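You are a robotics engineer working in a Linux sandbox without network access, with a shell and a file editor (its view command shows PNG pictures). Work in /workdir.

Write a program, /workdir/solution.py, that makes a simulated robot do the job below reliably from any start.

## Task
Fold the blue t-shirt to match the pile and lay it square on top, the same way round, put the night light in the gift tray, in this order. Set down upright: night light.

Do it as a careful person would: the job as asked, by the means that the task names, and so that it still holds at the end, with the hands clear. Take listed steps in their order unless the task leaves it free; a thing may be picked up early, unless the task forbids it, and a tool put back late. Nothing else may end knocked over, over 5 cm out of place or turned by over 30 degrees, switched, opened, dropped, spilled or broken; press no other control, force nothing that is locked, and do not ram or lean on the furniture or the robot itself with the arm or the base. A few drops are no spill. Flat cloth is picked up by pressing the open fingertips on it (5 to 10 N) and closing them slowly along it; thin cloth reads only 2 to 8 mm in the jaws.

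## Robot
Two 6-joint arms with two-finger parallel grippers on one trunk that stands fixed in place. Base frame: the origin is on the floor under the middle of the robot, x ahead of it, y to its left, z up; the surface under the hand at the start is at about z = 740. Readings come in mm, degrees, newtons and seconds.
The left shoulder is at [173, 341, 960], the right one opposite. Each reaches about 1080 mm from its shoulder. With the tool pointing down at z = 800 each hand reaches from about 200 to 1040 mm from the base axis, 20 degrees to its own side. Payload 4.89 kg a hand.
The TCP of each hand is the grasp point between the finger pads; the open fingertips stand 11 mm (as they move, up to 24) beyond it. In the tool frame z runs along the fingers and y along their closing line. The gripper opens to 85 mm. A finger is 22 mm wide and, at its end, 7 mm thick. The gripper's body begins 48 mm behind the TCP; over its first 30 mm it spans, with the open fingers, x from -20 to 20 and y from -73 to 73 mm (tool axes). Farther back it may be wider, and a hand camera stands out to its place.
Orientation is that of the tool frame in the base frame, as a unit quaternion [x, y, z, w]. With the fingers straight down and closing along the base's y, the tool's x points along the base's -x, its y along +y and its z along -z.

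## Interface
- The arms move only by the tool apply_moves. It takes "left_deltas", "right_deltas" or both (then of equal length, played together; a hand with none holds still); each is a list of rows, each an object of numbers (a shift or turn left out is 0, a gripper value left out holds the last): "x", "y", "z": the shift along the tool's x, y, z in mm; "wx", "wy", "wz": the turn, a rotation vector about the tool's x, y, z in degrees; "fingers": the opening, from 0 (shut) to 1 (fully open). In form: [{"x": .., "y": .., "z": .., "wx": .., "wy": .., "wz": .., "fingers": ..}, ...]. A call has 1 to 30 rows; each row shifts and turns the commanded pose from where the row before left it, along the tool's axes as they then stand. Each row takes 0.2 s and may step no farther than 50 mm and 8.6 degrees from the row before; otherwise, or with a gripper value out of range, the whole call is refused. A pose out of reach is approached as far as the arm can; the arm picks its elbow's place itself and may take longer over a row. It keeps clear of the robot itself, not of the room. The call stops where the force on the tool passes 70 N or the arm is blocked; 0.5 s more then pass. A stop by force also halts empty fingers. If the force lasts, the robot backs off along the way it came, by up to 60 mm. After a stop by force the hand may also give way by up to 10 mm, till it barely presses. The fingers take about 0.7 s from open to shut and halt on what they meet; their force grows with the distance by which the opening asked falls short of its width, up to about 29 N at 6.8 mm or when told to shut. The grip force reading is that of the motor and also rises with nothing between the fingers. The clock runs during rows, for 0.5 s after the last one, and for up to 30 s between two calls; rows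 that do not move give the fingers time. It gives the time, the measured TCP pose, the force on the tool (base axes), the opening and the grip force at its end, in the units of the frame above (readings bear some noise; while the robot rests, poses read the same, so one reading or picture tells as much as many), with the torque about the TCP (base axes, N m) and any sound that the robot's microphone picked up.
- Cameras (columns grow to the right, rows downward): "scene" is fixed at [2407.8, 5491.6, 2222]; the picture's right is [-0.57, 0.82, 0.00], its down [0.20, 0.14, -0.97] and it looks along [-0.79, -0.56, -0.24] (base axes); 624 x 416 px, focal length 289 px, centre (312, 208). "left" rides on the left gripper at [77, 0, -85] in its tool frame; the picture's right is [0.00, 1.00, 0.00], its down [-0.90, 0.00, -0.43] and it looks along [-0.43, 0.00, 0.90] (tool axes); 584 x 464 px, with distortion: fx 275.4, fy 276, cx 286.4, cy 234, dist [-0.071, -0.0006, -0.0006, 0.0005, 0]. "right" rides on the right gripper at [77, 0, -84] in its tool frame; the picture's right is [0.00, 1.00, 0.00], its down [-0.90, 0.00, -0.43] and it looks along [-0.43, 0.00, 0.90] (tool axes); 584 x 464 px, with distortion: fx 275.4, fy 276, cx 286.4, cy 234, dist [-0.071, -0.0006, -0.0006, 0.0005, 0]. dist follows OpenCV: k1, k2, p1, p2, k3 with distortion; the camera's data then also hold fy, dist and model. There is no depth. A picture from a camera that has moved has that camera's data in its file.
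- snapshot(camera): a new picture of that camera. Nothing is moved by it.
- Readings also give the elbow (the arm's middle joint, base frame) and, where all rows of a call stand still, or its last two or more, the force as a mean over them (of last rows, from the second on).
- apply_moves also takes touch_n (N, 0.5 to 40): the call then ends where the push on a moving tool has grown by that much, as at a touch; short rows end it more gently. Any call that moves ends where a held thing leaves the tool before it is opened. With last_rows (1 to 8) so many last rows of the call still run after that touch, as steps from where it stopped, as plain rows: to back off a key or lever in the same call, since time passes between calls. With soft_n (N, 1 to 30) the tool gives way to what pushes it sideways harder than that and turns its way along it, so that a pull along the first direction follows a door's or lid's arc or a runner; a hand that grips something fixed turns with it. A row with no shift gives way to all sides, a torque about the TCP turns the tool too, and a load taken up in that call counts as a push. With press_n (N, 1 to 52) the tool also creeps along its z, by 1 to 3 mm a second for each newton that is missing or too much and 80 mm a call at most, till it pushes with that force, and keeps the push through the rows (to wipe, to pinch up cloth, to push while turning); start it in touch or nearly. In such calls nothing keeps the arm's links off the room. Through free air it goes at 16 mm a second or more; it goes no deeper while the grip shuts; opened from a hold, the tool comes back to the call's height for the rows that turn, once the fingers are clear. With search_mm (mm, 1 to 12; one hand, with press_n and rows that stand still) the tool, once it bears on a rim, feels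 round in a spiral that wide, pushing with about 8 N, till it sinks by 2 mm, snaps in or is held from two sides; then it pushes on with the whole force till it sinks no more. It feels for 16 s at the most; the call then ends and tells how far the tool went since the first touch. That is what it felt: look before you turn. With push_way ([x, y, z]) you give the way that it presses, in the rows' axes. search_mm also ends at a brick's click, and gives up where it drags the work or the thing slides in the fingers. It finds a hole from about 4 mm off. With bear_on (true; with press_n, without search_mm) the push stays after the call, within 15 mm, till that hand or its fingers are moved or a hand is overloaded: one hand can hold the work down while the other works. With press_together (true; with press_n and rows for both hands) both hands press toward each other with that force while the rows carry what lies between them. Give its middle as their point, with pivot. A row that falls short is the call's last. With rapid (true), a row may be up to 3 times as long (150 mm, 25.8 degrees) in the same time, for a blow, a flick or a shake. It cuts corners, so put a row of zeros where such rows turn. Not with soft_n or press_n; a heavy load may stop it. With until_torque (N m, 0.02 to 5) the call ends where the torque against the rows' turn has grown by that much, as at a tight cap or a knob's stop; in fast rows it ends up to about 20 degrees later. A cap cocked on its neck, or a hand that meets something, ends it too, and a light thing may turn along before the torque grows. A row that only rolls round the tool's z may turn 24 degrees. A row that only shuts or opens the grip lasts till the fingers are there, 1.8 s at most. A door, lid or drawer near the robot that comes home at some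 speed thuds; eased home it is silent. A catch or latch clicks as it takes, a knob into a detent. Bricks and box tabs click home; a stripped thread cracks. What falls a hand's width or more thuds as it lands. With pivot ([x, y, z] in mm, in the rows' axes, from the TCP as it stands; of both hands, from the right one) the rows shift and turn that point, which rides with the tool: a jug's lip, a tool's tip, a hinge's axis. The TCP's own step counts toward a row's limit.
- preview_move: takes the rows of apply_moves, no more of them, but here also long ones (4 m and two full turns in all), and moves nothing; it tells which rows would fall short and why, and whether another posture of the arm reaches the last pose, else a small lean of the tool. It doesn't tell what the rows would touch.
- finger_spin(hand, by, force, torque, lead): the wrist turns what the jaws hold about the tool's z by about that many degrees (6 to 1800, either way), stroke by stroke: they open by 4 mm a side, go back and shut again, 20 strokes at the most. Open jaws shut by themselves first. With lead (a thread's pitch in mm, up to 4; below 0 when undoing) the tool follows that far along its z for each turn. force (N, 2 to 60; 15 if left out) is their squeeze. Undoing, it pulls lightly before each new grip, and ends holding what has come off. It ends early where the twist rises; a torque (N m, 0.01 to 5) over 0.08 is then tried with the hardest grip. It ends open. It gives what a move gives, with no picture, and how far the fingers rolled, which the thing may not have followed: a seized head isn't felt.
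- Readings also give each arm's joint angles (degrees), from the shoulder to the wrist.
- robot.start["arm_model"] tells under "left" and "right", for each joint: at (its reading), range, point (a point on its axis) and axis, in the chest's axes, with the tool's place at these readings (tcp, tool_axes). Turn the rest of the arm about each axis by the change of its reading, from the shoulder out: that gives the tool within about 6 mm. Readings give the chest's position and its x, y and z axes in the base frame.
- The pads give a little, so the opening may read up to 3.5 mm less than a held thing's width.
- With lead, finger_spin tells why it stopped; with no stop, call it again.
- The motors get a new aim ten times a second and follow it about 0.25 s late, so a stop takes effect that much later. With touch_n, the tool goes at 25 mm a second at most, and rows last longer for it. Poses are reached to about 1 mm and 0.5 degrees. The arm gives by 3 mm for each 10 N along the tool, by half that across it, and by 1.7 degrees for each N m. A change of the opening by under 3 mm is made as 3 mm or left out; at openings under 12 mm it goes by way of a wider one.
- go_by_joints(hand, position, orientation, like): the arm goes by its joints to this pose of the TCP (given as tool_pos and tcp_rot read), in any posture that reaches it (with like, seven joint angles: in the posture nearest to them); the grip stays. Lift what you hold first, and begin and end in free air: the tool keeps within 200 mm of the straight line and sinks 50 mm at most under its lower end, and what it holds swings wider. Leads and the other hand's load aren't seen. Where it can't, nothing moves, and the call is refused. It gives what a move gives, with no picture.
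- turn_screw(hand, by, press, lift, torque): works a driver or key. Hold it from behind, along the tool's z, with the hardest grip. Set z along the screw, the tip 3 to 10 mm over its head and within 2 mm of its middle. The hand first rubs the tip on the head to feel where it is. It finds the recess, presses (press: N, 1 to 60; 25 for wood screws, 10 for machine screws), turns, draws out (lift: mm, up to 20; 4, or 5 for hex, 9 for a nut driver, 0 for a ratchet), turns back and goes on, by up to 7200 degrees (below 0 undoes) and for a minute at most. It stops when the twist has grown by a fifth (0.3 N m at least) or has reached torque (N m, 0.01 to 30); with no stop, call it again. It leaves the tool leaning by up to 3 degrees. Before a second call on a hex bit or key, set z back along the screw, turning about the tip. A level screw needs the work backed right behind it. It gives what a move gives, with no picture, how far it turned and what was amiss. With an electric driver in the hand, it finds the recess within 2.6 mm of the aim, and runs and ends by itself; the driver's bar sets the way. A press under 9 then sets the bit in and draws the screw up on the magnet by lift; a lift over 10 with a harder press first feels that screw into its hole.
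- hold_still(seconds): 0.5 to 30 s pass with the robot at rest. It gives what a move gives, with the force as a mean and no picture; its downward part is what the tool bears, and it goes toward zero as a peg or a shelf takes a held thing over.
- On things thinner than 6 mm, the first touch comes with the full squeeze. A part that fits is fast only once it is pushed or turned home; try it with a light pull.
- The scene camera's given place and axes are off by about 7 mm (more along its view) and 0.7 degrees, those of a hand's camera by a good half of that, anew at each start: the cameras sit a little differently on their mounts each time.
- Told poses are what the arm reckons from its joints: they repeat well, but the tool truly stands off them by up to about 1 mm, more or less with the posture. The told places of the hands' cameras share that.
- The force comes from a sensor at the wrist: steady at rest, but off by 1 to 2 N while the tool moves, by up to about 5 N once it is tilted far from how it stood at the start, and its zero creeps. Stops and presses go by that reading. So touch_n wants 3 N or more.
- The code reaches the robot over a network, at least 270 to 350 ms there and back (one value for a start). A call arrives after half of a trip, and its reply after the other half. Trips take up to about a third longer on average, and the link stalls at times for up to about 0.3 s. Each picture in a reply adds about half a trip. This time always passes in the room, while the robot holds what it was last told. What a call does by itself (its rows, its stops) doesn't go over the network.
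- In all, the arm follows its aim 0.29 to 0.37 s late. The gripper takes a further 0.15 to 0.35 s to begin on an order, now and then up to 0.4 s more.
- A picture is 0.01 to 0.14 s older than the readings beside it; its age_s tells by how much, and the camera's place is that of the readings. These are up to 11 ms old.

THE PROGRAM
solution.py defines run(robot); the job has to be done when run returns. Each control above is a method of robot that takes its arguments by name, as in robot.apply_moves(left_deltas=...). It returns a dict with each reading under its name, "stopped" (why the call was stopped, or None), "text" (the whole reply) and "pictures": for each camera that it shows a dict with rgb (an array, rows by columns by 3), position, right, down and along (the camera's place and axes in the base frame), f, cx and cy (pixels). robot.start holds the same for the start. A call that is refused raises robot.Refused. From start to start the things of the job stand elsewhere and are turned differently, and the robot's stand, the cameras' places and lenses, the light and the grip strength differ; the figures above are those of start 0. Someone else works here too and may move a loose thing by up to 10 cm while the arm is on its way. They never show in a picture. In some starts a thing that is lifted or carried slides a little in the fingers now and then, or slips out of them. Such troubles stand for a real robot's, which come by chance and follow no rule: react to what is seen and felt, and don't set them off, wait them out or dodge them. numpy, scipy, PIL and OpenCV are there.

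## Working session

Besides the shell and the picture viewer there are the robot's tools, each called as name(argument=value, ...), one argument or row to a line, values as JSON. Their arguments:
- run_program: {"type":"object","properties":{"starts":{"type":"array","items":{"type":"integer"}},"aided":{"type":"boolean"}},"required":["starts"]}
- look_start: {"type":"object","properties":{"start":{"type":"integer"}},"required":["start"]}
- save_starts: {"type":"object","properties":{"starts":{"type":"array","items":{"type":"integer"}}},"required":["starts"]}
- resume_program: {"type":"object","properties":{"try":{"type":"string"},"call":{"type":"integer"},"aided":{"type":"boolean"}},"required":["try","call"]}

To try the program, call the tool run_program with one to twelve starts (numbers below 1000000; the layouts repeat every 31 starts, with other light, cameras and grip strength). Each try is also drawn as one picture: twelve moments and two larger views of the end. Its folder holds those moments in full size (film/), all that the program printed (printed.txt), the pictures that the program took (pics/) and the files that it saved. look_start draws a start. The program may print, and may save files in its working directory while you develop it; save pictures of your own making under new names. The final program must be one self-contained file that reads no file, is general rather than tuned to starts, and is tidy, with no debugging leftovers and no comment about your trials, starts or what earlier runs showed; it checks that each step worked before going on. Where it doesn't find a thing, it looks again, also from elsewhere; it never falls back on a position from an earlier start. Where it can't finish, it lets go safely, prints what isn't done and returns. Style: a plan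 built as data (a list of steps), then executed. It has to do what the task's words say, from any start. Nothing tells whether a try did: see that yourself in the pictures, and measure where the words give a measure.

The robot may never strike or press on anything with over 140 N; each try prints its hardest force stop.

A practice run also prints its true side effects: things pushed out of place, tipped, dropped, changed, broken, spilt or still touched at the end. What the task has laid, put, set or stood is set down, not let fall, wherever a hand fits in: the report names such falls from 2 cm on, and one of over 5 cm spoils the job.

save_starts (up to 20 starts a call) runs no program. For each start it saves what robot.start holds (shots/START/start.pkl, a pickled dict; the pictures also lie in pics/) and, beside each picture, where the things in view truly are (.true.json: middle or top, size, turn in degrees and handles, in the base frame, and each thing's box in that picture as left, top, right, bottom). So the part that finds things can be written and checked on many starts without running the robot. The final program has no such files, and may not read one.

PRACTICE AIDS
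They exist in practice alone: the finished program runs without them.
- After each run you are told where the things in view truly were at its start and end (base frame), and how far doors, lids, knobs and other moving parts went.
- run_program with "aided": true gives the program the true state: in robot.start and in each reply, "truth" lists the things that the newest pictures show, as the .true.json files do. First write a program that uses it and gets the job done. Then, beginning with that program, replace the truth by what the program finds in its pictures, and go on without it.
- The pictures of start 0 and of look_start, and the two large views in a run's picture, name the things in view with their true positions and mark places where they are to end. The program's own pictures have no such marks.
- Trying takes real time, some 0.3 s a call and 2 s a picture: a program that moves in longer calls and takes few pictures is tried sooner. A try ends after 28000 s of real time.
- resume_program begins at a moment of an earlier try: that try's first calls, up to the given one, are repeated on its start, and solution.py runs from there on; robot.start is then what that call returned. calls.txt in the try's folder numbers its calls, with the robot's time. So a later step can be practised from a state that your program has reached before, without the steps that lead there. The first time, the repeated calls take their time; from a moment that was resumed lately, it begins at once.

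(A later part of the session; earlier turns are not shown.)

```bash
cd /workdir && cat src/d_cloth.py
```

```text
# ---------------------------------------------------------------- the shirt

BITE, SIDE_BITE = 22.0, 38.0    # how far inside an edge the inner fingertip presses, on flat and on folded cloth
PACK_THICKNESS = 8.5            # of the folded shirt under a fingertip
NECK_X = 860.0                  # the shirt is drawn this near before it is halved
HEM_CREASE, SHOULDER_CREASE = -2.0, 3.0     # where the ends of a side's crease are aimed, from the pile's edge
HEM_HOLD = 78.0                 # from the middle of the hem to where it is held
FOLD_ROUNDING = 18.0            # the length of cloth that a fold's rounding takes up
INSET = 48.0                    # from the collar end to where the folded shirt is held by its sides
LAY_ASIDE = 4.0                 # the shirt settles this far to the right of the hands' middle
GROWTH = 8.0                    # the least by which a shirt raises the pile's top
HOVER = 110.0                   # the height from which a hand checks its edge
NEAT = 25.0                     # how far size and edges may differ from the pile's


@dataclass
class Hold:
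    """Where a hand pinches an edge: the inner fingertip's spot, a bite inward from the edge."""
    spot: np.ndarray
    inward: np.ndarray
    bite: float
    grip: Rotation


def edge_hold(hand, edge, inward, bite):
    """The hold on a point of an edge, leaning only so that both fingertips still touch."""
    yaw = wrap(heading(inward) + 90, 180) if abs(inward[1]) > 0.7 else wrap(heading(inward), 180) - 90 * SIDE[hand]
    return Hold(edge + inward * bite, inward, bite, within_reach(hand, edge, pointing_down(yaw), yaw))


def edge_offset(view, spot, outward):
    """How far outside a spot the cloth ends."""
    steps = np.arange(-30.0, 90.0)
    blue = view.sample(blueness(view.rgb), at_height(spot, TABLE + 4) + steps[None, :, None] * outward)[0] > 1
    return steps[np.argmin(blue)]


def pinching_pose(hold, gap, thickness):
    """The pose in which the inner fingertip stands on cloth of a thickness and the outer one on the table."""
    lean = np.degrees(np.arcsin(thickness / (max(gap, 13.0) + FINGER)))
    return hold.spot - hold.inward * max(gap, 3.0) / 2, leaned(hold.grip, lean, heading(hold.inward))


def sweep_up(job, holds, thickness, force):
    """One pinch: the inner fingertips stay on their spots, the outer ones sweep the edge up against them."""
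    arms = job.arms
    opening = min(hold.bite for hold in holds.values()) + 12
    gaps = [*np.linspace(opening, 13.6, int(opening / 6.5)), 0.0]
    poses = {hand: [pinching_pose(hold, gap, thickness) for gap in gaps] for hand, hold in holds.items()}
    arms.move({hand: [(own[0][0] + UP * HOVER, own[0][1])] for hand, own in poses.items()}, opening=opening)
    errors = {hand: edge_offset(job.photo(hand), hold.spot, -hold.inward) - hold.bite for hand, hold in holds.items()}
    trace_text(f"edge errors {list(errors.values())}")  #DEV
    sizes = np.abs(list(errors.values()))
    if sizes.max() > 45 or (sizes > 12).sum() == 2:
        raise Trouble("the shirt is not where it was")
    shifts = {hand: -holds[hand].inward * (error if abs(error) > 9 else 0) for hand, error in errors.items()}
    arms.move({hand: [(own[0][0] + shifts[hand] + UP * 10, own[0][1])] for hand, own in poses.items()})
    arms.press({hand: [{}] * 10 for hand in holds}, force)
    arms.press({hand: [{**row_between(start, end), "fingers": float(gap / JAWS)}
                       for start, end, gap in zip(own, own[1:], gaps[1:])] + [{}] * 4
                for hand, own in poses.items()}, force)
    arms.squeeze(holds, (11, 7.5, 4, 0) if thickness else (7, 0))
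    arms.holding |= {hand for hand in holds if arms.width(hand) > EMPTY}


def pinch(job, holds, thickness=0.0, force=7.0):
    """Pinches cloth with both hands. A hand that misses tries again while the other keeps its hold."""
    arms = job.arms
    arms.rise(HANDS, TABLE + 130)
    arms.park()
    for _ in range(3):
        sweep_up(job, holds, thickness, force)
        holds = {hand: hold for hand, hold in holds.items() if hand not in arms.holding}
        if not holds:
            return
        trace_text(f"MISSED {list(holds)}")  #DEV
        arms.rise(holds, TABLE + 40)
    raise Trouble("a hand pinched no cloth")


def arc(start, end, rise):
    """Points on a flattened half circle, low enough to leave the cloth under it slack."""
    turns = np.linspace(0, np.pi, 13)[1:, None]
    return start + (end - start) * (1 - np.cos(turns)) / 2 + UP * np.sin(turns) * rise * apart(start, end) / 2


def swing(job, ways):
    """Carries the pinched edge along ways. If one hand loses it, the other lays it back where it was."""
    arms = job.arms
    starts = {hand: arms.pose(hand) for hand in HANDS}
    try:
        arms.move(ways, step=40)
    except Slip:
        done = np.argmin([np.linalg.norm(tip - arms.pose("left")[0]) for tip, _ in ways["left"]])
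        arms.move({hand: [(tip + UP * (8 if hand in arms.holding else 40), rotation)
                          for tip, rotation in [*ways[hand][:done][::-1], starts[hand]]] for hand in HANDS}, step=40)
        raise


def release(job, strokes, opening=21.0):
    """Opens the fingers, strokes the edge out ({hand: shift}) and rises."""
    arms = job.arms
    arms.set_jaws(HANDS, opening)
    arms.shift(strokes)
    arms.shift(dict.fromkeys(HANDS, UP * 100))
    arms.park()


def fold_side(job, side):
    """Folds one side in, sleeve and all, to the pile's width."""
    shirt = job.shirt
    shirt.frame = fit_outline(shirt, shirt_outline(job))
    trace_text(f"{shirt.frame}")  #DEV
    frame, far = shirt.frame, "left" if side > 0 else "right"
    inward = -side * frame.v
    sleeve, side_seam = shirt.sleeve_tip - [4, 4], (20, shirt.half_width)
    holds = {hand: edge_hold(hand, frame.point(u, side * v), inward, bite)
             for hand, (u, v), bite in ((far, sleeve, BITE + 6), (OTHER[far], side_seam, BITE))}
    for _ in range(5):
        if gap_between_arms({hand: (hold.spot + UP * HOVER, hold.grip) for hand, hold in holds.items()}) < 50:
            holds[far].grip = leaned(holds[far].grip, 5, frame.heading)
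    pinch(job, holds)
    ways = {}
    for hand, crease, height, lean in ((far, SHOULDER_CREASE, 20, 0), (OTHER[far], HEM_CREASE, 15, 30)):
        hold = holds[hand]
        u, v = frame.local(hold.spot)
        points = arc(hold.spot + UP * 6, frame.point(u, side * (job.pile.width + 2 * crease) - v, height), 0.75)
        ways[hand] = [(tip, leaned(hold.grip, lean * share, heading(-inward)))
                      for tip, share in zip(points, np.linspace(0, 1, len(points)))]
    swing(job, ways)
    release(job, dict.fromkeys(HANDS, inward * 18 + UP * 8))


def check_side(job, side):
    shirt = job.shirt
    points = shirt.frame.local(shirt_outline(job))
    trace_text(f"side at {[round(border(points, 1, side, u - 20, u + 20)) for u in (30, 130, 230, 330, 420)]}")  #DEV
    trace_truth(job)  #DEV
    if side * border(points, 1, side, 30, 250) > shirt.half_width - 20:
        raise Trouble("the side lies open still")
    if np.max(side * points[:, 1]) > job.pile.width / 2 + NEAT:
        job.flaws.append("a side of the shirt is not folded in straight")


def fold_in_half(job):
    """Draws the shirt near by its hem and lays the hem up to the shoulders."""
    shirt, arms = job.shirt, job.arms
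    strip = measure_box(job, "shirt", shirt.middle, FLAT_AREAS, 620, shirt.frame.heading)
    shirt.frame = frame = Frame(at_height(strip.frame.point(-strip.length / 2, 0), TABLE), strip.frame.heading)
    holds = {hand: edge_hold(hand, frame.point(0, SIDE[hand] * HEM_HOLD), frame.u, BITE) for hand in HANDS}
    pinch(job, holds)
    pull = max(frame.point(strip.length, 0)[0] - NECK_X, 0)
    span = 2 * (strip.length - job.pile.length - BITE) - FOLD_ROUNDING
    points = [frame.point(BITE, 0, 12), frame.point(BITE - pull, 0, 12)]
    points += list(arc(points[-1], frame.point(BITE - pull + span, 0, 24), 0.68))

    def ways(points, aside):
        return {hand: [(point + frame.v * (SIDE[hand] * (HEM_HOLD + 3) + aside), holds[hand].grip) for point in points]
                for hand in HANDS}

    swing(job, ways(points[:8], 0))
    views = {hand: job.photo(hand) for hand in HANDS}
    neck = strip.length - pull
    edges = [np.median([edge_offset(views[hand], frame.point(neck - back, SIDE[hand] * 90), SIDE[hand] * frame.v)
                        for back in (45, 60, 75)]) for hand in HANDS]
    aside = np.clip((edges[0] - edges[1]) / 2, -25, 25)
    trace_text(f"shoulder edges {edges}")  #DEV
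    swing(job, ways(points[8:], aside))
    release(job, dict.fromkeys(HANDS, frame.u * 18 + UP * 8))
    middle = frame.point(neck - job.pile.length / 2, aside, PACK_LEVEL - TABLE)
    job.pack = Box(Frame(middle, frame.heading), job.pile.length, strip.width)


def measure_pack(job):
    """The box round the halved shirt, heading for its collar."""
    job.pack = measure_box(job, "folded shirt", job.pack.frame.origin, FOLDED_AREAS, 380, job.pack.frame.heading)
    trace_truth(job)  #DEV
    return job.pack


def check_size(job):
    pack = measure_pack(job)
    if max(abs(pack.length - job.pile.length), abs(pack.width - job.pile.width)) > NEAT:
        job.flaws.append(f"the folded shirt measures {pack.length:.0f} x {pack.width:.0f} mm, "
                         f"those on the pile {job.pile.length:.0f} x {job.pile.width:.0f} mm")


def turn_left_to_do(job):
    """The shirt lies on its face, and turns over as it is laid: its collar has to point the other way first."""
    return wrap(180 - job.pack.frame.heading)


def turn_pack(job):
    """Spins the folded shirt on the table under the lightly pressing, open fingers."""
    arms, frame = job.arms, measure_pack(job).frame
    hand = nearer_hand(frame.origin)
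    turn = turn_left_to_do(job)
    grip = pointing_down(-turn / 2)
    arms.park([OTHER[hand]])
    arms.move({hand: [(at_height(frame.origin, TABLE + up), grip) for up in (130, 4)]}, opening=JAWS)
    arms.press({hand: [{}] * 12}, 7)
    count = int(np.ceil(abs(turn) / 10))
    frame.heading += turn
    arms.press({hand: [{"wz": float(-turn / count)}] * count}, 7)
    arms.rise([hand], TABLE + 130)


def check_turn(job):
    measure_pack(job)
    if abs(turn_left_to_do(job)) > 15:
        raise Trouble("the folded shirt has not turned round")


def side_grip(hand, lean, roll, inward=None):
    """Fingers that lean toward the other hand and roll with the shirt's edge as it turns over (0 to 180)."""
    inward = -SIDE[hand] * (75 + roll / 6) if inward is None else inward
    return leaned(pointing_down(inward - 90 + SIDE[hand] * roll), lean, inward)


def reaching_pose(hand, tip, roll):
    """A side grip at a place: flatter, more along the arm and at last short of it, as the reach demands."""
    for short in np.arange(0.0, 150.0, 2.0):
        place = tip - toward(0) * short
        for inward in np.linspace(-SIDE[hand] * (75 + roll / 6), heading(place - SHOULDER[hand]), 9):
            lean, needed = least_lean(hand, place, pointing_down(0), inward)
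            if needed <= EASY_STRETCH:
                break
        if needed <= FULL_STRETCH - 3:
            break
    trace_text(f"{hand} short {short} inward {inward:.0f} lean {lean}") if lean > 40 else None  #DEV
    lean = max(lean, 40)
    return place + UP * (lean - 40) / 4, side_grip(hand, lean, roll, inward)


def hanging_ways(frame, stations, half_span):
    """The hands' poses at stations (along, up, roll) over a frame."""
    return {hand: [reaching_pose(hand, frame.point(along, SIDE[hand] * half_span, up), roll)
                   for along, up, roll in stations] for hand in HANDS}


def pile_has_moved(job):
    """Looks down past the hanging shirt at the collar end of the pile, and follows it if it lies elsewhere."""
    pile = job.pile
    found = patches([job.photo(nearer_hand(pile.frame.origin))], blueness, pile.frame.origin[2] - 14, (10e3, np.inf))
    patch = nearest(found, pile.frame.origin, 300)
    if not patch:
        return False
    points = pile.frame.local(patch.outline)
    points = points[np.abs(points[:, 1]) < pile.width]
    end = points[:, 0].max(initial=-pile.length)
    try:
        left, right = (border(points, 1, side, end - 75, end - 45) for side in (1, -1))
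    except Trouble:
        return False
    shift = end - 4 - pile.length / 2, (left + right) / 2
    trace_text(f"pile again {np.array(shift)} width {left - right:.0f}")  #DEV
    if abs(left - right - pile.width) > 15 or not 10 < np.hypot(*shift) < 130:
        return False
    pile.frame.origin = pile.frame.point(*shift)
    return True


def lay_on_pile(job):
    """Hangs the shirt from both shoulders, all layers in the fingers, and lays it over the pile, fold first."""
    arms = job.arms
    pile = measure_pile(job, job.pile.frame.origin)
    if pile.frame.origin[2] > job.pile.frame.origin[2] + GROWTH:
        return
    job.pile, pack = pile, measure_pack(job)
    along = pack.length / 2 - INSET
    holds = {}
    for hand in HANDS:
        edge = pack.frame.point(along, border(pack.outline, 1, -SIDE[hand], along - 25, along + 5))
        inward = toward(-SIDE[hand] * 75)
        spot = at_height(edge, TABLE) + inward * SIDE_BITE - toward(0) * 5
        holds[hand] = Hold(spot, inward, SIDE_BITE, side_grip(hand, 0, 0))
    pinch(job, holds, PACK_THICKNESS, force=8)
    trace_log(job, "pinch")  #DEV
    left, right = (holds[hand].spot for hand in HANDS)
    line, half_span = Frame((left + right) / 2, heading(left - right) - 90), apart(left, right) / 2
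    hang = pack.length - INSET
    clear = job.pile.frame.origin[2] - TABLE + hang + 45
    arms.move(hanging_ways(line, [(15, 60, 30)], half_span + 4), step=35)
    trace_log(job, "raised")  #DEV
    arms.move(hanging_ways(line, [(60, 130, 60), (120, hang + 15, 90), (120, clear, 90)], half_span + 7), step=35)
    trace_log(job, "free")  #DEV
    half_span = draw_taut(job)
    trace_log(job, "taut")  #DEV
    start, end = -pack.length / 2 - 13, along - 5
    stations = [(start, hang + 45, 90), (start, hang, 90), (start + 25, hang - 22, 100), (start + 55, hang - 48, 110),
                ((start + end) / 2 + 35, hang / 2 - 10, 135), (end - 4, 34, 180)]
    for _ in range(3):
        line = Frame(job.pile.frame.point(0, LAY_ASIDE), job.pile.frame.heading)
        arms.move(hanging_ways(line, stations[:1], half_span), step=35)
        if not pile_has_moved(job):
            break
    trace_log(job, "over")  #DEV
    arms.move(hanging_ways(line, stations[1:], half_span), step=25)
    trace_log(job, "low")  #DEV
    arms.move(hanging_ways(line, [(end, 21, 180)], draw_taut(job)), step=25)
    trace_log(job, "down")  #DEV
    release(job, {hand: job.pile.frame.v * SIDE[hand] * 35 for hand in HANDS}, opening=18)


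def draw_taut(job):
    """Moves the hands apart till the cloth between them pulls. Gives half their distance then."""
    arms = job.arms
    line = arms.pose("left")[0] - arms.pose("right")[0]
    arms.shift({hand: unit(line) * SIDE[hand] * 20 for hand in HANDS}, step=1.5, touch_n=3)
    trace_text(f'taut {np.linalg.norm(line):.0f} {apart(arms.pose("left")[0], arms.pose("right")[0]):.0f}')  #DEV
    return apart(arms.pose("left")[0], arms.pose("right")[0]) / 2 - 1


def check_laid(job):
    before = job.pile.frame.origin
    top = pile_top(job, before + UP * 16)[0]
    trace_text(f"pile grown by {top - before[2]}")  #DEV
    if top < before[2] + GROWTH:
        raise Trouble("the pile has not grown")


def smooth(job):
    """Strokes the laid shirt out to both sides, as near the shoulders as both hands reach, and pats its fold flat."""
    arms, frame = job.arms, job.pile.frame
    for half_span in (53, 60, 67):
        ways = hanging_ways(frame, [(job.pile.length / 2 - 42, 18, 180)], half_span)
        along = min(frame.local(way[0][0])[0] for way in ways.values())
        if along > 40:
            break
    if along > -50:
        arms.move(hanging_ways(frame, [(along, 110, 180), (along, 26, 180)], half_span), opening=0)
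        arms.bear_down(4.5)
        arms.shift({hand: frame.v * SIDE[hand] * 19 for hand in HANDS}, step=5)
        arms.rise(HANDS, frame.origin[2] + 100)
    hand, grip = nearer_hand(frame.origin), pointing_down(frame.heading)
    arms.park([OTHER[hand]])
    for across in (-38, 38):
        arms.move({hand: [(frame.point(-65, across, up), grip) for up in (70, 22)]}, opening=70)
        arms.move({hand: [(frame.point(-65, across, 4), grip)]}, step=2, touch_n=5)
        arms.rise([hand], frame.origin[2] + 70)


def check_pile(job):
    pile = job.pile
    patch, view = job.find("pile", blueness, pile.frame.origin + UP * 16, FOLDED_AREAS, 380)
    box = box_round(patch, pile.frame.heading)
    trace_text(f"on pile {pile.frame.local(box.frame.origin)} excess {box.length - pile.length:.0f} {box.width - pile.width:.0f} turn {box.frame.heading - pile.frame.heading:.1f}")  #DEV
    trace_truth(job)  #DEV
    if max(box.length - pile.length, box.width - pile.width) > NEAT:
        job.flaws.append("the shirt does not lie square on the pile")
    if collar_end(view, Box(Frame(box.frame.point(0, 0, 9), box.frame.heading), pile.length, pile.width)) < 0:
        job.flaws.append("the shirt's collar does not show where it should")
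```

```bash
cd /workdir && cat src/b_vision.py src/c_job.py
```

```text
# ---------------------------------------------------------------- pictures

CAMERA_ON_TOOL = np.array([77.0, 0.0, -85.0 - TIP])
CLEAR_SIGHT = np.array([-0.18, 0.0, 0.984])     # middle of the view beside the fingers, in tool axes
CELL = 1.5
CHART_X, CHART_Y = np.arange(250.0, 1250.0, CELL), np.arange(-900.0, 900.0, CELL)


def blueness(rgb):
    red, _, blue = np.moveaxis(rgb, -1, 0)
    return (blue - red) / (rgb.sum(axis=-1) + 30) / 0.08


def redness(rgb):
    red, green, blue = np.moveaxis(rgb, -1, 0)
    return (red - green - np.abs(green - blue)) / (rgb.sum(axis=-1) + 30) / 0.16


def yellowness(rgb):
    red, green, blue = np.moveaxis(rgb, -1, 0)
    return (np.minimum(red, green) - blue) / (rgb.sum(axis=-1) + 30) / 0.19


class View:
    """A hand camera's picture. mount is the camera's turn and shift from its told place."""

    def __init__(self, hand, picture, mount):
        self.hand, self.mount = hand, mount
        self.rgb = cv2.GaussianBlur(np.asarray(picture["rgb"], np.float32), (0, 0), 0.7)
        self.told_place = np.array(picture["position"], float)
        self.told_axes = np.array([picture[axis] for axis in ("right", "down", "along")], float).T
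        self.lens = np.array([[picture["f"], 0, picture["cx"]],
                              [0, picture.get("fy", picture["f"]), picture["cy"]], [0, 0, 1]])
        self.distortion = np.array(picture.get("dist", np.zeros(5)), float)
        self.clear = self._not_behind_fingers()

    def _not_behind_fingers(self):
        brightness = self.rgb.max(axis=2)
        hidden = (brightness < 0.55 * np.percentile(brightness, 80)) & (blueness(self.rgb) < 1)
        hidden[:int(self.lens[1, 2]) + 15] = False
        hidden = cv2.morphologyEx(hidden.astype(np.uint8), cv2.MORPH_OPEN, np.ones((5, 5), np.uint8))
        return 1.0 - cv2.dilate(hidden, np.ones((9, 9), np.uint8)).astype(np.float32)

    def pose(self, mount=None):
        mount = self.mount if mount is None else mount
        return (self.told_place + self.told_axes @ mount[3:],
                self.told_axes @ Rotation.from_rotvec(mount[:3], degrees=True).as_matrix())

    def rays_to(self, points):
        """Rays to points, in the camera's axes."""
        place, axes = self.pose()
        return (points - place) @ axes

    def rays_at(self, pixels):
        flat = cv2.undistortPoints(np.reshape(pixels, (-1, 1, 2)).astype(float), self.lens, self.distortion)
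        return np.c_[flat.reshape(-1, 2), np.ones(len(flat))]

    def land(self, rays, z, mount=None):
        """Where rays meet the level z."""
        place, axes = self.pose(mount)
        ways = rays @ axes.T
        return place + ways * (z - place[2]) / ways[:, 2:]

    def sample(self, image, points):
        """An image's values at a grid of points; zero outside the picture."""
        x, y, depth = np.moveaxis(self.rays_to(points), -1, 0)
        x, y = x / np.maximum(depth, 1), y / np.maximum(depth, 1)
        k1, k2, p1, p2, k3 = self.distortion
        r2 = x * x + y * y
        gain = 1 + r2 * (k1 + r2 * (k2 + r2 * k3))
        columns = self.lens[0, 2] + self.lens[0, 0] * (x * gain + 2 * p1 * x * y + p2 * (r2 + 2 * x * x))
        rows = self.lens[1, 2] + self.lens[1, 1] * (y * gain + 2 * p2 * x * y + p1 * (r2 + 2 * y * y))
        columns = np.where((depth > 1) & (r2 < 3.5), columns, -9)
        return cv2.remap(image, columns.astype(np.float32), rows.astype(np.float32), cv2.INTER_LINEAR)


@dataclass
class Patch:
    """A patch of one colour, as seen from above."""
    outline: np.ndarray
    visible: np.ndarray         # for each point of the outline: is it a true edge, not that of the view?
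    middle: np.ndarray
    area: float

    @property
    def whole(self):
        return self.visible.mean() > 0.97

    def distance(self, point):
        """From the patch to a point; negative inside."""
        outline = self.outline[:, :2].astype(np.float32)
        return -cv2.pointPolygonTest(outline, (float(point[0]), float(point[1])), True)


def patches(views, colour, z, areas):
    """The patches of a colour that views show on the level z, of an area between two bounds."""
    grid = np.stack(np.broadcast_arrays(CHART_X[None], CHART_Y[:, None], z), axis=-1)
    votes, count = np.zeros(grid.shape[:2]), np.zeros(grid.shape[:2])
    for view in views:
        seen = view.sample(view.clear, grid) > 0.99
        votes += seen * np.clip(view.sample(colour(view.rgb), grid), 0, 2)
        count += seen
    unseen = cv2.dilate((count == 0).astype(np.uint8), np.ones((7, 7), np.uint8))
    mask = cv2.morphologyEx((votes > count).astype(np.uint8), cv2.MORPH_OPEN, np.ones((3, 3), np.uint8))
    found = []
    for contour in cv2.findContours(mask, cv2.RETR_EXTERNAL, cv2.CHAIN_APPROX_NONE)[0]:
        moments = cv2.moments(contour)
        if areas[0] < moments["m00"] * CELL ** 2 < areas[1]:
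            columns, rows = contour[:, 0].T
            middle = grid[0, 0] + np.array([moments["m10"], moments["m01"], 0]) / moments["m00"] * CELL
            found.append(Patch(grid[rows, columns], unseen[rows, columns] == 0, middle, moments["m00"] * CELL ** 2))
    return found


def nearest(found, point, within):
    return min((patch for patch in found if apart(patch.middle, point) < within),
               key=lambda patch: apart(patch.middle, point), default=None)


def fit_mounts(edges, z):
    """The cameras' mounts with which all views of one outline on the level z agree.

    edges lists (view, rays to the outline, the outline's normals). Also gives the share that agrees.
    """
    spread = np.array(([0.5] * 3 + [4.0] * 3) * 2)

    def mounts(guess):
        return dict(zip(HANDS, (guess[:6], guess[6:])))

    def landed(guess):
        return [view.land(rays, z, mounts(guess)[view.hand])[:, :2] for view, rays, _ in edges]

    def misfits(guess):
        points = landed(guess)
        across = [np.sum((points[a][own] - points[b][their]) * edges[b][2][their], axis=1) / 5
                  for a, b, own, their in pairs]
        return np.concatenate(across + [guess / spread])

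    guess = np.zeros(12)
    for radius in (35, 20, 10, 5, 4):
        points, pairs, agreeing = landed(guess), [], [np.zeros(len(rays), bool) for _, rays, _ in edges]
        for b, tree in enumerate(map(cKDTree, points)):
            for a in set(range(len(edges))) - {b}:
                distance, their = tree.query(points[a])
                own = (distance < radius) & (np.sum(edges[a][2] * edges[b][2][their], axis=1) > 0.9)
                pairs.append((a, b, own, their[own]))
                agreeing[a] |= own
        guess = least_squares(misfits, guess, loss="soft_l1", x_scale=spread, max_nfev=8).x
    return mounts(guess), min(own.mean() for own in agreeing)


def edge_of(view, patch):
    """Rays to a patch's visible edge, and the edge's normals."""
    tangents = np.roll(patch.outline, 5, axis=0) - np.roll(patch.outline, -5, axis=0)
    normals = np.cross(tangents, UP)[:, :2] / (np.linalg.norm(tangents, axis=1, keepdims=True) + 1e-9)
    return view, view.rays_to(patch.outline[patch.visible][::3]), normals[patch.visible][::3]


def level_of(views, middle, levels):
    """The level on which two views of the print on a folded shirt agree best."""
    def agreement(z):
        span = np.arange(-70.0, 70.0, CELL)
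        grid = np.stack(np.broadcast_arrays(middle[0] + span[None], middle[1] + span[:, None], z), axis=-1)
        first, second = (view.sample(view.rgb[..., 0].copy(), grid).ravel() for view in views)
        return np.corrcoef(first, second)[0, 1]
    return max(levels, key=agreement)


def border(points, axis, sign, start, end):
    """The outermost line of an outline (local points) on one side of an axis, between start and end across it."""
    across = points[:, 1 - axis]
    bands = np.linspace(start, end, max(int((end - start) / 10), 1) + 1)
    extremes = [np.max(sign * points[(across >= low) & (across <= high), axis], initial=-np.inf)
                for low, high in zip(bands, bands[1:])]
    if not np.isfinite(np.median(extremes)):
        raise Trouble("the cloth has not the shape it should have")
    return sign * np.median(extremes)


@dataclass
class Box:
    """A rectangle round a patch, and the patch's outline in its frame."""
    frame: Frame
    length: float
    width: float
    outline: np.ndarray = None


def box_along(patch, angle):
    """The rectangle round a patch whose u axis has a given heading."""
    frame = Frame(patch.middle, angle)
    points = frame.local(patch.outline)
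    low, high = points.min(axis=0), points.max(axis=0)
    return Box(Frame(frame.point(*(low + high) / 2), angle), *(high - low), points - (low + high) / 2)


def box_round(patch, rough_heading):
    """The tightest rectangle round a patch, its u axis the one nearest to rough_heading."""
    angle = cv2.minAreaRect(patch.outline[:, :2].astype(np.float32))[2]
    return box_along(patch, rough_heading + wrap(angle - rough_heading, 90))


def tapered_box(patch, rough_heading):
    """The rectangle round a patch whose sides need not be parallel, along its middle line."""
    box = box_round(patch, rough_heading)
    points, reach = box.frame.local(patch.outline), 0.3 * box.length
    near, far = (np.mean([border(points, 1, side, u - 20, u + 20) for side in (1, -1)]) for u in (-reach, reach))
    return box_along(patch, box.frame.heading + heading((2 * reach, far - near)))


def mirror_line(patch):
    """The heading of the line through a patch's middle about which it is most nearly symmetric."""
    tree = cKDTree(patch.outline[:, :2])

    def misfit(angle):
        frame = Frame(patch.middle, angle)
        points = patch.outline[::6]
        mirrored = points - 2 * frame.local(points)[:, 1:] * frame.v
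        return np.minimum(tree.query(mirrored[:, :2])[0], 20).mean()

    rough = min(np.arange(-90.0, 90.0, 2.0), key=misfit)
    return min(rough + np.arange(-2.0, 2.0, 0.1), key=misfit)


def collar_end(view, box):
    """+1 or -1: the end of a folded shirt's u axis at which the dark ring of the collar shows."""
    def ring(sign):
        u, v = np.meshgrid(sign * (box.length / 2 - np.arange(25.0, 115.0, CELL)), np.arange(-75.0, 75.0, CELL))
        rgb = view.sample(view.rgb, box.frame.point(u[..., None], v[..., None]))
        shade = cv2.GaussianBlur(np.log(rgb[..., 2] + 1), (0, 0), 1.5)
        lines = cv2.morphologyEx(shade, cv2.MORPH_BLACKHAT, np.ones((13, 13), np.uint8))
        printed = cv2.dilate((blueness(rgb) < 1.5).astype(np.uint8), np.ones((17, 17), np.uint8))
        return np.percentile(lines * (printed == 0), 94)
    trace_text(f"ring {ring(1):.4f} {ring(-1):.4f}")  #DEV
    return max((1, -1), key=ring)


# ---------------------------------------------------------------- looking

TABLE = 740.0
CLOTH_LEVEL, PACK_LEVEL = TABLE + 3, TABLE + 14
FLAT_AREAS, FOLDED_AREAS = (70e3, 300e3), (25e3, 70e3)
SURVEYS = [(560.0, 240.0, 1180.0), (640.0, 380.0, 1150.0), (480.0, 160.0, 1220.0)]


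@dataclass
class Shirt:
    """The shirt before it is halved. Its frame has the origin in the middle of the hem and heads for the collar."""
    frame: Frame
    length: float
    half_width: float
    sleeve_tip: np.ndarray
    open_outline: np.ndarray    # in its frame

    @property
    def middle(self):
        return self.frame.point(self.length / 2, 0, CLOTH_LEVEL - TABLE)


class Job:
    """What is known of the table, and the means to look at it."""

    def __init__(self, robot):
        self.robot = robot
        self.arms = Arms(robot)
        self.mounts = {hand: np.zeros(6) for hand in HANDS}
        self.shirt = self.pile = self.pack = self.tray = None
        self.light = None       # the middle of the night light's dome
        self.fallen = None      # the heading from its foot to its dome, while it lies on its side
        self.flaws = []

    def photo(self, hand):
        return View(hand, self.robot.snapshot(camera=hand)["pictures"][hand], self.mounts[hand])

    def overviews(self):
        """Pairs of pictures of the whole table, from one place after another."""
        for x, y, z in SURVEYS:
            self.arms.rise(HANDS, TABLE + 150)
            self.arms.move({hand: [(np.array([x, y * SIDE[hand], z]), pointing_down(0))] for hand in HANDS},
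                           opening=JAWS)
            yield [self.photo(hand) for hand in HANDS]

    def look(self, hand, target, distance, yaw=0.0, slant=0.0):
        """A picture of a place, from as nearly above it as the hand can get (at least slant from that)."""
        for slant in np.arange(slant, 55.0, 2.0):
            sight = leaned(pointing_down(0), slant, heading(target - SHOULDER[hand])).apply(UP)
            rotation = Rotation.align_vectors(sight, pointing_down(yaw).apply(CLEAR_SIGHT))[0] * pointing_down(yaw)
            tip = target - sight * distance - rotation.apply(CAMERA_ON_TOOL)
            if stretch(hand, tip, rotation.apply(UP)) < EASY_STRETCH - 10:
                break
        self.arms.rise(HANDS, TABLE + 130)
        self.arms.park([OTHER[hand]])
        self.arms.move({hand: [(tip, rotation)]}, opening=JAWS)
        return self.photo(hand)

    def find(self, what, colour, place, areas, distance, hand=None):
        """The whole patch of a thing near a place (whose z is its level), and the view that shows it."""
        hand = hand or nearer_hand(place)
        for farther, turn in ((1.0, 0), (1.15, 0), (1.3, 30), (1.3, -30)):
            view = self.look(hand, place, distance * farther, -SIDE[hand] * turn)
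            patch = nearest(patches([view], colour, place[2], areas), place, 200)
            if patch and patch.whole:
                return patch, view
            if patch:
                place = patch.middle
        raise Trouble(f"the {what} is not to be seen")


def nearer_hand(place):
    return "left" if place[1] > 0 else "right"


def survey(job):
    """Finds shirt and pile, and learns from several views of the flat shirt how the cameras sit."""
    for views in job.overviews():
        shirts = patches(views, blueness, CLOTH_LEVEL, FLAT_AREAS)
        piles = [patch for patch in patches(views, blueness, TABLE + 30, FOLDED_AREAS) if patch.whole]
        if shirts and piles:
            break
    else:
        raise Trouble("the shirt or its pile is not to be seen")
    middle = max(shirts, key=lambda patch: patch.area).middle
    pile = min(piles, key=lambda patch: apart(patch.middle, middle)).middle
    for hand in HANDS:
        views += [job.look(hand, middle, distance, -SIDE[hand] * yaw) for yaw, distance in ((70, 480), (150, 380))]
    seen = [(view, nearest(patches([view], blueness, CLOTH_LEVEL, FLAT_AREAS), middle, 200)) for view in views]
    mounts, agreeing = fit_mounts([edge_of(view, patch) for view, patch in seen if patch], CLOTH_LEVEL)
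    trace_text(f"mounts {mounts} agreeing {agreeing:.2f}")  #DEV
    if agreeing < 0.6:
        raise Trouble("the views of the shirt do not agree")
    job.mounts = mounts
    job.pile = measure_pile(job, pile)
    job.shirt = measure_open_shirt(job, middle)


def measure_open_shirt(job, place):
    patch, _ = job.find("shirt", blueness, place, FLAT_AREAS, 620)
    frame = Frame(at_height(patch.middle, TABLE), mirror_line(patch))
    points = frame.local(patch.outline)
    if points[np.argmax(points[:, 1]), 0] < 0:
        frame, points = Frame(frame.origin, frame.heading + 180), -points
    hem = border(points, 0, -1, -100, 100)
    left, right = (border(points, 1, side, hem + 30, hem + 200) for side in (1, -1))
    frame = Frame(frame.point(hem, (left + right) / 2), frame.heading)
    points = frame.local(patch.outline)
    trace_text(f"{frame} {points[:, 0].max()} {(left - right) / 2} {np.abs(points[np.argmax(np.abs(points[:, 1]))])}")  #DEV
    return Shirt(frame, points[:, 0].max(), (left - right) / 2, np.abs(points[np.argmax(np.abs(points[:, 1]))]), points)


def fit_outline(shirt, outline):
    """The frame in which most of an outline lies on that of the open shirt."""
    tree = cKDTree(shirt.open_outline)

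    def frame(guess):
        return Frame(shirt.frame.point(*guess[:2]), shirt.frame.heading + guess[2])

    def misfits(guess):
        return tree.query(frame(guess).local(outline[::4]))[0]

    best = min(((u, v, 0) for u in range(-120, 121, 10) for v in range(-120, 121, 10)),
               key=lambda guess: np.minimum(misfits(guess), 20).mean())
    for scale in (8, 2):
        best = minimize(lambda guess: np.minimum(misfits(guess), scale).mean(), best, method="Nelder-Mead",
                        options={"initial_simplex": best + np.diag([4, 4, 1, 0])[:, :3], "xatol": 0.05}).x
    return frame(best)


def shirt_outline(job):
    return job.find("shirt", blueness, job.shirt.middle, FLAT_AREAS, 620)[0].outline


def measure_box(job, what, place, areas, distance, rough_heading):
    patch, view = job.find(what, blueness, place, areas, distance)
    box = tapered_box(patch, rough_heading)
    trace_text(f"{what} {box.frame} {box.length:.0f} x {box.width:.0f} fill {patch.area / box.length / box.width:.2f}")  #DEV
    return box


def pile_box(patch, top, rough_heading):
    box = box_round(patch, rough_heading)
    return Box(Frame(at_height(box.frame.origin, top), box.frame.heading), box.length, box.width)


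def pile_top(job, place):
    """The level of the pile's top, the pile's patch, and the view of it from above."""
    hand = nearer_hand(place)
    aside = job.look(hand, place, 380, slant=30)
    patch, above = job.find("pile", blueness, place, FOLDED_AREAS, 380, hand)
    return level_of([aside, above], patch.middle, TABLE + np.arange(10.0, 130.0)), patch, above


def measure_pile(job, place):
    """The box round the pile, on the level of its top and heading for the collar."""
    top, patch, above = pile_top(job, place)
    patch = nearest(patches([above], blueness, top - 14, FOLDED_AREAS), patch.middle, 100) or patch
    box = max((pile_box(patch, top, rough) for rough in (0, 90)), key=lambda box: box.length)
    box = pile_box(patch, top, box.frame.heading if collar_end(above, box) > 0 else wrap(box.frame.heading + 180))
    trace_text(f"pile {box}")  #DEV
    return box
```

```bash
cd /workdir && cat src/e_light.py; cat final.sh; cat build.sh; cat fin2.py
```

```text
# ---------------------------------------------------------------- the night light

DOME_LEVEL, LYING_LEVEL, RIM_LEVEL = TABLE + 36, TABLE + 20, TABLE + 20
DOME_AREAS, TRAY_AREAS = (300.0, 3200.0), (8e3, 24e3)
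TRAY_FLOOR = 4.0
GRIP_LEVEL = TABLE + 10         # of the fingertips, on the night light's foot
LIGHT_OPENING = 70.0
DOME_AHEAD = 10.0               # from where a lying night light is held to the middle of its dome
OVER_TABLE, OVER_RIM = 16.0, 44.0       # how high the night light is carried
HANDOVER = np.array([820.0, 0.0, DOME_LEVEL])
RIGHTING = {hand: np.array([530.0, 80.0 * SIDE[hand], LYING_LEVEL]) for hand in HANDS}


def find_anywhere(job, what, colour, level, areas):
    """A patch that the overviews show whole, off the shirts with their print."""
    for views in job.overviews():
        shirts = patches(views, blueness, level, (FOLDED_AREAS[0], np.inf))
        found = [patch for view in views for patch in patches([view], colour, level, (areas[0] / 2, areas[1]))
                 if patch.whole and all(shirt.distance(patch.middle) > -20 for shirt in shirts)]
        if found:
            return max(found, key=lambda patch: patch.area / len(patch.outline) ** 2).middle
    raise Trouble(f"the {what} is not to be seen")


def locate(job, what, colour, place, level, areas, distance):
    """The patch of a thing and a view of it: where it was last seen, or else anywhere on the table."""
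    if place is not None:
        try:
            return job.find(what, colour, place, areas, distance)
        except Trouble:
            pass
    return job.find(what, colour, find_anywhere(job, what, colour, level, areas), areas, distance)


def fallen_heading(view, dome):
    """The heading from foot to dome if the night light lies: only then its white foot outshines the table."""
    white, angles = view.rgb.min(axis=2), range(0, 360, 3)
    back, across = (steps[..., None] for steps in np.meshgrid(np.arange(19.0, 33.0, 2), np.arange(-14.0, 15.0, 2)))
    feet = [view.sample(white, Frame(dome, angle).point(-back, across)).mean() for angle in angles]
    around = np.array([[dome + toward(angle) * radius for angle in angles] for radius in (50, 70, 90, 110)])
    trace_text(f"foot {max(feet):.0f} table {np.percentile(view.sample(white, around), 90):.0f}")  #DEV
    return angles[np.argmax(feet)] if max(feet) > np.percentile(view.sample(white, around), 90) else None


def find_light(job):
    """Notes where the night light is, and whether it has fallen over."""
    dome, view = locate(job, "night light", yellowness, job.light, DOME_LEVEL, DOME_AREAS, 260)
    job.fallen = fallen_heading(view, dome.middle)
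    job.light = view.land(view.rays_to(dome.middle[None]), DOME_LEVEL if job.fallen is None else LYING_LEVEL)[0]
    trace_text(f"light {job.light} {dome.area:.0f} fallen {job.fallen}")  #DEV


def find_tray(job):
    job.tray = locate(job, "tray", redness, job.tray and job.tray.middle, RIM_LEVEL, TRAY_AREAS, 300)[0]
    job.tray.middle = box_round(job.tray, 0).frame.origin
    trace_text(f"tray {job.tray.middle} {box_round(job.tray, 0).frame.heading:.0f}")  #DEV


def dome_in(job, view):
    """The middle of the dome, as a view shows it on the level where it was."""
    dome = nearest(patches([view], yellowness, job.light[2], DOME_AREAS), job.light, 150)
    if not dome:
        raise Trouble("the night light is not where it was")
    trace_text(f"dome {dome.middle} {dome.area:.0f}")  #DEV
    return dome.middle


def finger_room(job, middle, yaw, opening):
    """How far open fingers round a point keep from the tray's rim, up to what is ample."""
    corners = [Frame(middle, yaw).point(u, v * (opening + FINGER) / 2) for u in (-11, 11) for v in (-1, 1)]
    distances = [job.tray.distance(corner) for corner in corners] if job.tray else [np.inf]
    return min(16, max(min(distances), -max(distances) - 4))


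def light_grip(job, hand, goal):
    """One orientation in which a hand reaches the night light and its goal, the fingers clear of the tray's rim."""
    farthest = at_height(max(job.light, goal, key=lambda place: apart(place, SHOULDER[hand])), GRIP_LEVEL)
    yaws = heading(farthest - SHOULDER[hand]) + np.array([0, 20, -20, 40, -40, 60, -60, 80, -80])
    yaw = max(yaws, key=lambda yaw: finger_room(job, job.light, yaw, LIGHT_OPENING))
    return within_reach(hand, farthest, pointing_down(yaw))


def take_light(job, hand, grip, offset=UP * (GRIP_LEVEL - DOME_LEVEL), opening=LIGHT_OPENING):
    """Comes down on the night light, following it with the camera, and grips it at an offset from its dome."""
    arms = job.arms
    arms.rise(HANDS, TABLE + 130)
    arms.park([OTHER[hand]])
    for up in (130, 65):
        for _ in range(4):
            arms.move({hand: [(job.light + offset + UP * up, grip)]}, opening=opening)
            before, job.light = job.light, dome_in(job, job.photo(hand))
            if apart(before, job.light) < 10:
                break
    if arms.move({hand: [(job.light + offset, grip)]}, touch_n=6):
        raise Trouble("the fingers met something on their way down")
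    arms.set_jaws([hand], 0)
    if not 25 < arms.width(hand) < 62:
        raise Trouble("the hand has not got the night light")
    arms.holding.add(hand)


def carry(job, hand, way):
    """Takes the night light along a way, and notes how far it has come even if it slips."""
    try:
        job.arms.move({hand: way}, step=30)
    finally:
        job.light = at_height(job.arms.pose(hand)[0], DOME_LEVEL)


def set_down(job, hand, floor=0.0):
    """Lowers the night light till it rests on a floor of about that height over the table, and lets go."""
    arms = job.arms
    tip, grip = arms.pose(hand)
    if not arms.move({hand: [(at_height(tip, GRIP_LEVEL + floor + 5), grip)]}, step=4, touch_n=4):
        arms.move({hand: [(at_height(tip, GRIP_LEVEL + floor - 8), grip)]}, step=1.5, touch_n=4)
    arms.set_jaws([hand], arms.width(hand) + 18)
    arms.rise([hand], TABLE + 130)


def shift_light(job, hand, place):
    """Takes the night light to another place on the table, just off its top."""
    grip = light_grip(job, hand, place)
    take_light(job, hand, grip)
    carry(job, hand, [(at_height(point, GRIP_LEVEL + OVER_TABLE), grip) for point in (job.light, place)])
    set_down(job, hand)


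def light_clearance(job):
    """How far the night light stands from where the hands and sleeves go."""
    find_light(job)
    u, v = job.shirt.frame.local(job.light)
    return np.hypot(max(abs(u - job.shirt.sleeve_tip[0] + 30) - 90, 0), max(abs(v) - job.shirt.sleeve_tip[1], 0))


def clear_shirt(job):
    if light_clearance(job) < 70:
        side = np.sign(job.shirt.frame.local(job.light)[1])
        shift_light(job, nearer_hand(job.light), job.light + job.shirt.frame.v * side * 130)


def check_clear(job):
    if light_clearance(job) < 70:
        raise Trouble("the night light stands in the way")


def fetch_fallen_light(job, hand):
    """Takes the lying night light, by its sides or its ends, to where a hand can lean both ways along it."""
    outward = heading(job.light - SHOULDER[hand])
    along, across = (outward + wrap(job.fallen + turn - outward, 180) for turn in (0, 90))
    offset = UP * (GRIP_LEVEL - LYING_LEVEL) - toward(job.fallen) * DOME_AHEAD
    yaw, opening = max((along, 58.0), (across, 76.0), key=lambda hold: finger_room(job, job.light + offset, *hold))
    grip = within_reach(hand, job.light + offset, pointing_down(yaw))
    take_light(job, hand, grip, offset, opening)
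    turned = Rotation.from_euler("z", heading(RIGHTING[hand] - SHOULDER[hand]) - along, degrees=True) * grip
    carry(job, hand, [(job.light + offset + UP * OVER_RIM, grip), (at_height(HANDOVER, GRIP_LEVEL + OVER_TABLE), grip),
                      (at_height(RIGHTING[hand], GRIP_LEVEL + OVER_TABLE), turned)])
    set_down(job, hand)


def ready_for_righting(job, hand):
    place = RIGHTING[hand]
    return apart(job.light, place) < 45 and abs(wrap(job.fallen - heading(place - SHOULDER[hand]), 180)) < 30


def stand_light_up(job):
    """Grips a fallen night light with the hand leaned over its dome, and swings it onto its foot."""
    find_tray(job)
    find_light(job)
    hand = nearer_hand(job.light)
    if job.fallen is not None and not ready_for_righting(job, hand):
        fetch_fallen_light(job, hand)
        find_light(job)
    if job.fallen is None:
        return
    if not ready_for_righting(job, hand):
        raise Trouble("the night light has rolled away")
    outward = heading(job.light - SHOULDER[hand])
    yaw = outward + wrap(job.fallen - outward, 180)
    first, last = (leaned(pointing_down(yaw), lean, yaw) for lean in (-58, 32))
    if abs(wrap(job.fallen - yaw)) > 90:
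        first, last = last, first
    take_light(job, hand, first, first.apply(UP) * 9 - toward(job.fallen) * DOME_AHEAD)
    tip = job.arms.pose(hand)[0] + UP * 26
    carry(job, hand, [(tip, first), (tip, last)])
    set_down(job, hand)
    find_light(job)


def check_standing(job):
    if job.fallen is not None:
        raise Trouble("the night light lies on its side")


def within_hands_reach(job):
    """Can the hand on the tray's side take the night light from where it stands, and straight to the tray?"""
    hand = nearer_hand(job.tray.middle)
    return SIDE[hand] * job.light[1] > -120 and job.light[0] > min(HANDOVER[0], job.tray.middle[0]) - 120


def hand_light_over(job):
    if not within_hands_reach(job):
        shift_light(job, nearer_hand(job.light), HANDOVER)
        find_light(job)


def check_handover(job):
    check_standing(job)
    if not within_hands_reach(job):
        raise Trouble("the night light is out of reach")


def tray_is_under(job, hand):
    """Does the tray's floor show all round the place under the hand?"""
    view, tip = job.photo(hand), job.arms.pose(hand)[0]
    ring = np.array([[at_height(tip, TABLE + 4) + toward(angle) * radius for angle in range(0, 360, 10)]
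                     for radius in (32, 40)])
    shown = (view.sample(view.clear, ring) > 0.99) & (np.linalg.norm(
        np.cross(unit(tip + UP * 16 - view.pose()[0]), ring - view.pose()[0]), axis=-1) > 45)
    red = view.sample(redness(view.rgb), ring) > 1
    trace_text(f"under {shown.sum()} {red[shown].mean():.2f}")  #DEV
    return shown.any() and red[shown].mean() > 0.8


def dome_height(job):
    """How high over the table two views put the middle of the dome."""
    views = [job.look(nearer_hand(job.light), job.light, 260, slant=slant) for slant in (0, 46)]
    sights = [(view, view.rays_to(dome_in(job, view)[None])) for view in views]
    height = min(range(60), key=lambda up: apart(*(view.land(ray, TABLE + up)[0] for view, ray in sights)))  #DEV
    trace_text(f"dome height {height}")  #DEV
    return min(range(60), key=lambda up: apart(*(view.land(ray, TABLE + up)[0] for view, ray in sights)))


def light_is_in_tray(job):
    """Does the night light stand on the tray's floor, neither lying nor tipped on the rim?"""
    find_tray(job)
    return job.fallen is None and job.tray.distance(job.light) < -20 and dome_height(job) < 44


def put_light_in_tray(job):
    if light_is_in_tray(job):
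        return
    goal = job.tray.middle
    hand = nearer_hand(goal)
    grip = light_grip(job, hand, goal)
    take_light(job, hand, grip)
    start = job.light
    stations = [(start, OVER_RIM), (goal, OVER_RIM)]
    if abs(start[1] - goal[1]) > 220:
        beside = goal + toward(90) * np.sign(start[1] - goal[1]) * 220
        stations[:1] = [(start, OVER_TABLE), (start + (beside - start) * 0.7, OVER_TABLE), (beside, OVER_RIM)]
    way = [(at_height(point, GRIP_LEVEL + up), grip) for point, up in stations]
    carry(job, hand, way)
    if not tray_is_under(job, hand):
        carry(job, hand, way[::-1])
        set_down(job, hand)
        raise Trouble("the tray is not where it was")
    set_down(job, hand, TRAY_FLOOR)


def check_tray(job):
    find_light(job)
    if not light_is_in_tray(job):
        raise Trouble("the night light does not stand upright in the tray")


# ---------------------------------------------------------------- the plan

@dataclass
class Step:
    name: str
    act: object
    check: object = None
    arguments: tuple = ()
    back: int = 0               # how many steps to go back after a trouble


PLAN = [
    Step("find the shirt and its pile", survey),
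    Step("make room round the shirt", clear_shirt, check_clear),
    Step("fold the right side in", fold_side, check_side, (-1,)),
    Step("fold the left side in", fold_side, check_side, (1,)),
    Step("fold the shirt in half", fold_in_half, check_size),
    Step("turn the folded shirt round", turn_pack, check_turn),
    Step("lay the shirt on the pile", lay_on_pile, check_laid),
    Step("smooth the shirt", smooth, check_pile),
    Step("have the night light upright", stand_light_up, check_standing),
    Step("bring the night light within reach", hand_light_over, check_handover, back=1),
    Step("stand the night light in the tray", put_light_in_tray, check_tray, back=2),
]
ATTEMPTS = 5


def let_go(job):
    """Sets down whatever the hands hold and takes them out of the way."""
    arms = job.arms
    poses = {hand: arms.pose(hand) for hand in arms.holding}
    arms.holding = set()
    with suppress(Trouble):
        if poses:
            arms.move({hand: [(at_height(tip, TABLE + 4), rotation)] for hand, (tip, rotation) in poses.items()},
                      step=5, touch_n=4)
    with suppress(Trouble):
        for hand in HANDS:
            arms.set_jaws([hand], min(arms.width(hand) + 16, JAWS))
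        arms.rise(HANDS, TABLE + 150)
        arms.park()


def attempt(job, step):
    """Does a step and checks it. Tells whether it went well."""
    trace_text(f"== {step.name}")  #DEV
    try:
        step.act(job, *step.arguments)
        if step.check:
            step.check(job, *step.arguments)
    except Trouble as trouble:
        print(f"{step.name}: {trouble}")
        return False
    return True


def run(robot):
    job = Job(robot)
    index, failures = 0, Counter()
    while index < len(PLAN):
        if attempt(job, PLAN[index]):
            index += 1
            continue
        failures[index] += 1
        if failures[index] == ATTEMPTS:
            break
        let_go(job)
        index -= PLAN[index].back
    let_go(job)
    undone = job.flaws + [step.name for step in PLAN[index:]]
    print("Not done: " + "; ".join(undone) if undone else "Done.")
cd /workdir; cat src/a_base.py src/b_vision.py src/c_job.py src/d_cloth.py src/e_light.py | grep -v '#DEV' > solution.py; python3 -m py_compile solution.py; awk 'length>120{print FILENAME": "FNR" too long"}' solution.py; python3 -m pyflakes solution.py 2>/dev/null; wc -l solution.py
cd /workdir; cat src/a_base.py src/b_vision.py src/c_job.py src/d_cloth.py src/e_light.py src/dev.py $1 > solution.py; python3 -m py_compile solution.py
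"""python3 fin2.py RUN [starts]: last top view of the pile of each start, rectified, with the true pile's box"""
import sys,glob,cv2,json,numpy as np,re,viz
from mont import mont
exec(open('src/a_base.py').read()+open('src/b_vision.py').read())
def trace_text(t): pass
ims=[];lab=[]
for d in sorted(glob.glob('runs/%s_*'%sys.argv[1]),key=lambda d:int(d.split('start')[-1])):
    if sys.argv[2:] and d.split('start')[-1] not in sys.argv[2:]: continue
    best=None
    for f in sorted(glob.glob(d+'/pics/*right.png'))[::-1]:
        j=json.load(open(f[:-4]+'.json'))
        if not(1125<j['position'][2]<1200 and j['position'][1]<-250): continue
        v=View('right',viz.load(f),np.zeros(6))
        P=[p for p in patches([v],blueness,790,(25e3,80e3)) if p.whole and apart(p.middle,j['position'])<70]
        if P: best=(f,v,P[0]); break
    if not best: continue
    f,v,p=best; v.rgb=np.asarray(viz.load(f)['rgb'],np.float32)
    b=box_round(p,0); s=np.arange(-160,160,0.7); g=b.frame.point(-s[:,None,None]+0*s[None,:,None],-s[None,:,None]+0*s[:,None,None],10)
    im=v.sample(v.rgb,g)[...,::-1].clip(0,255).astype('u1').copy()
    ims.append(im); lab.append(d.split('_')[-1]+' %.0fx%.0f'%(b.length,b.width))
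mont(ims,4,'tmp/m1.png',1,labels=lab)
```

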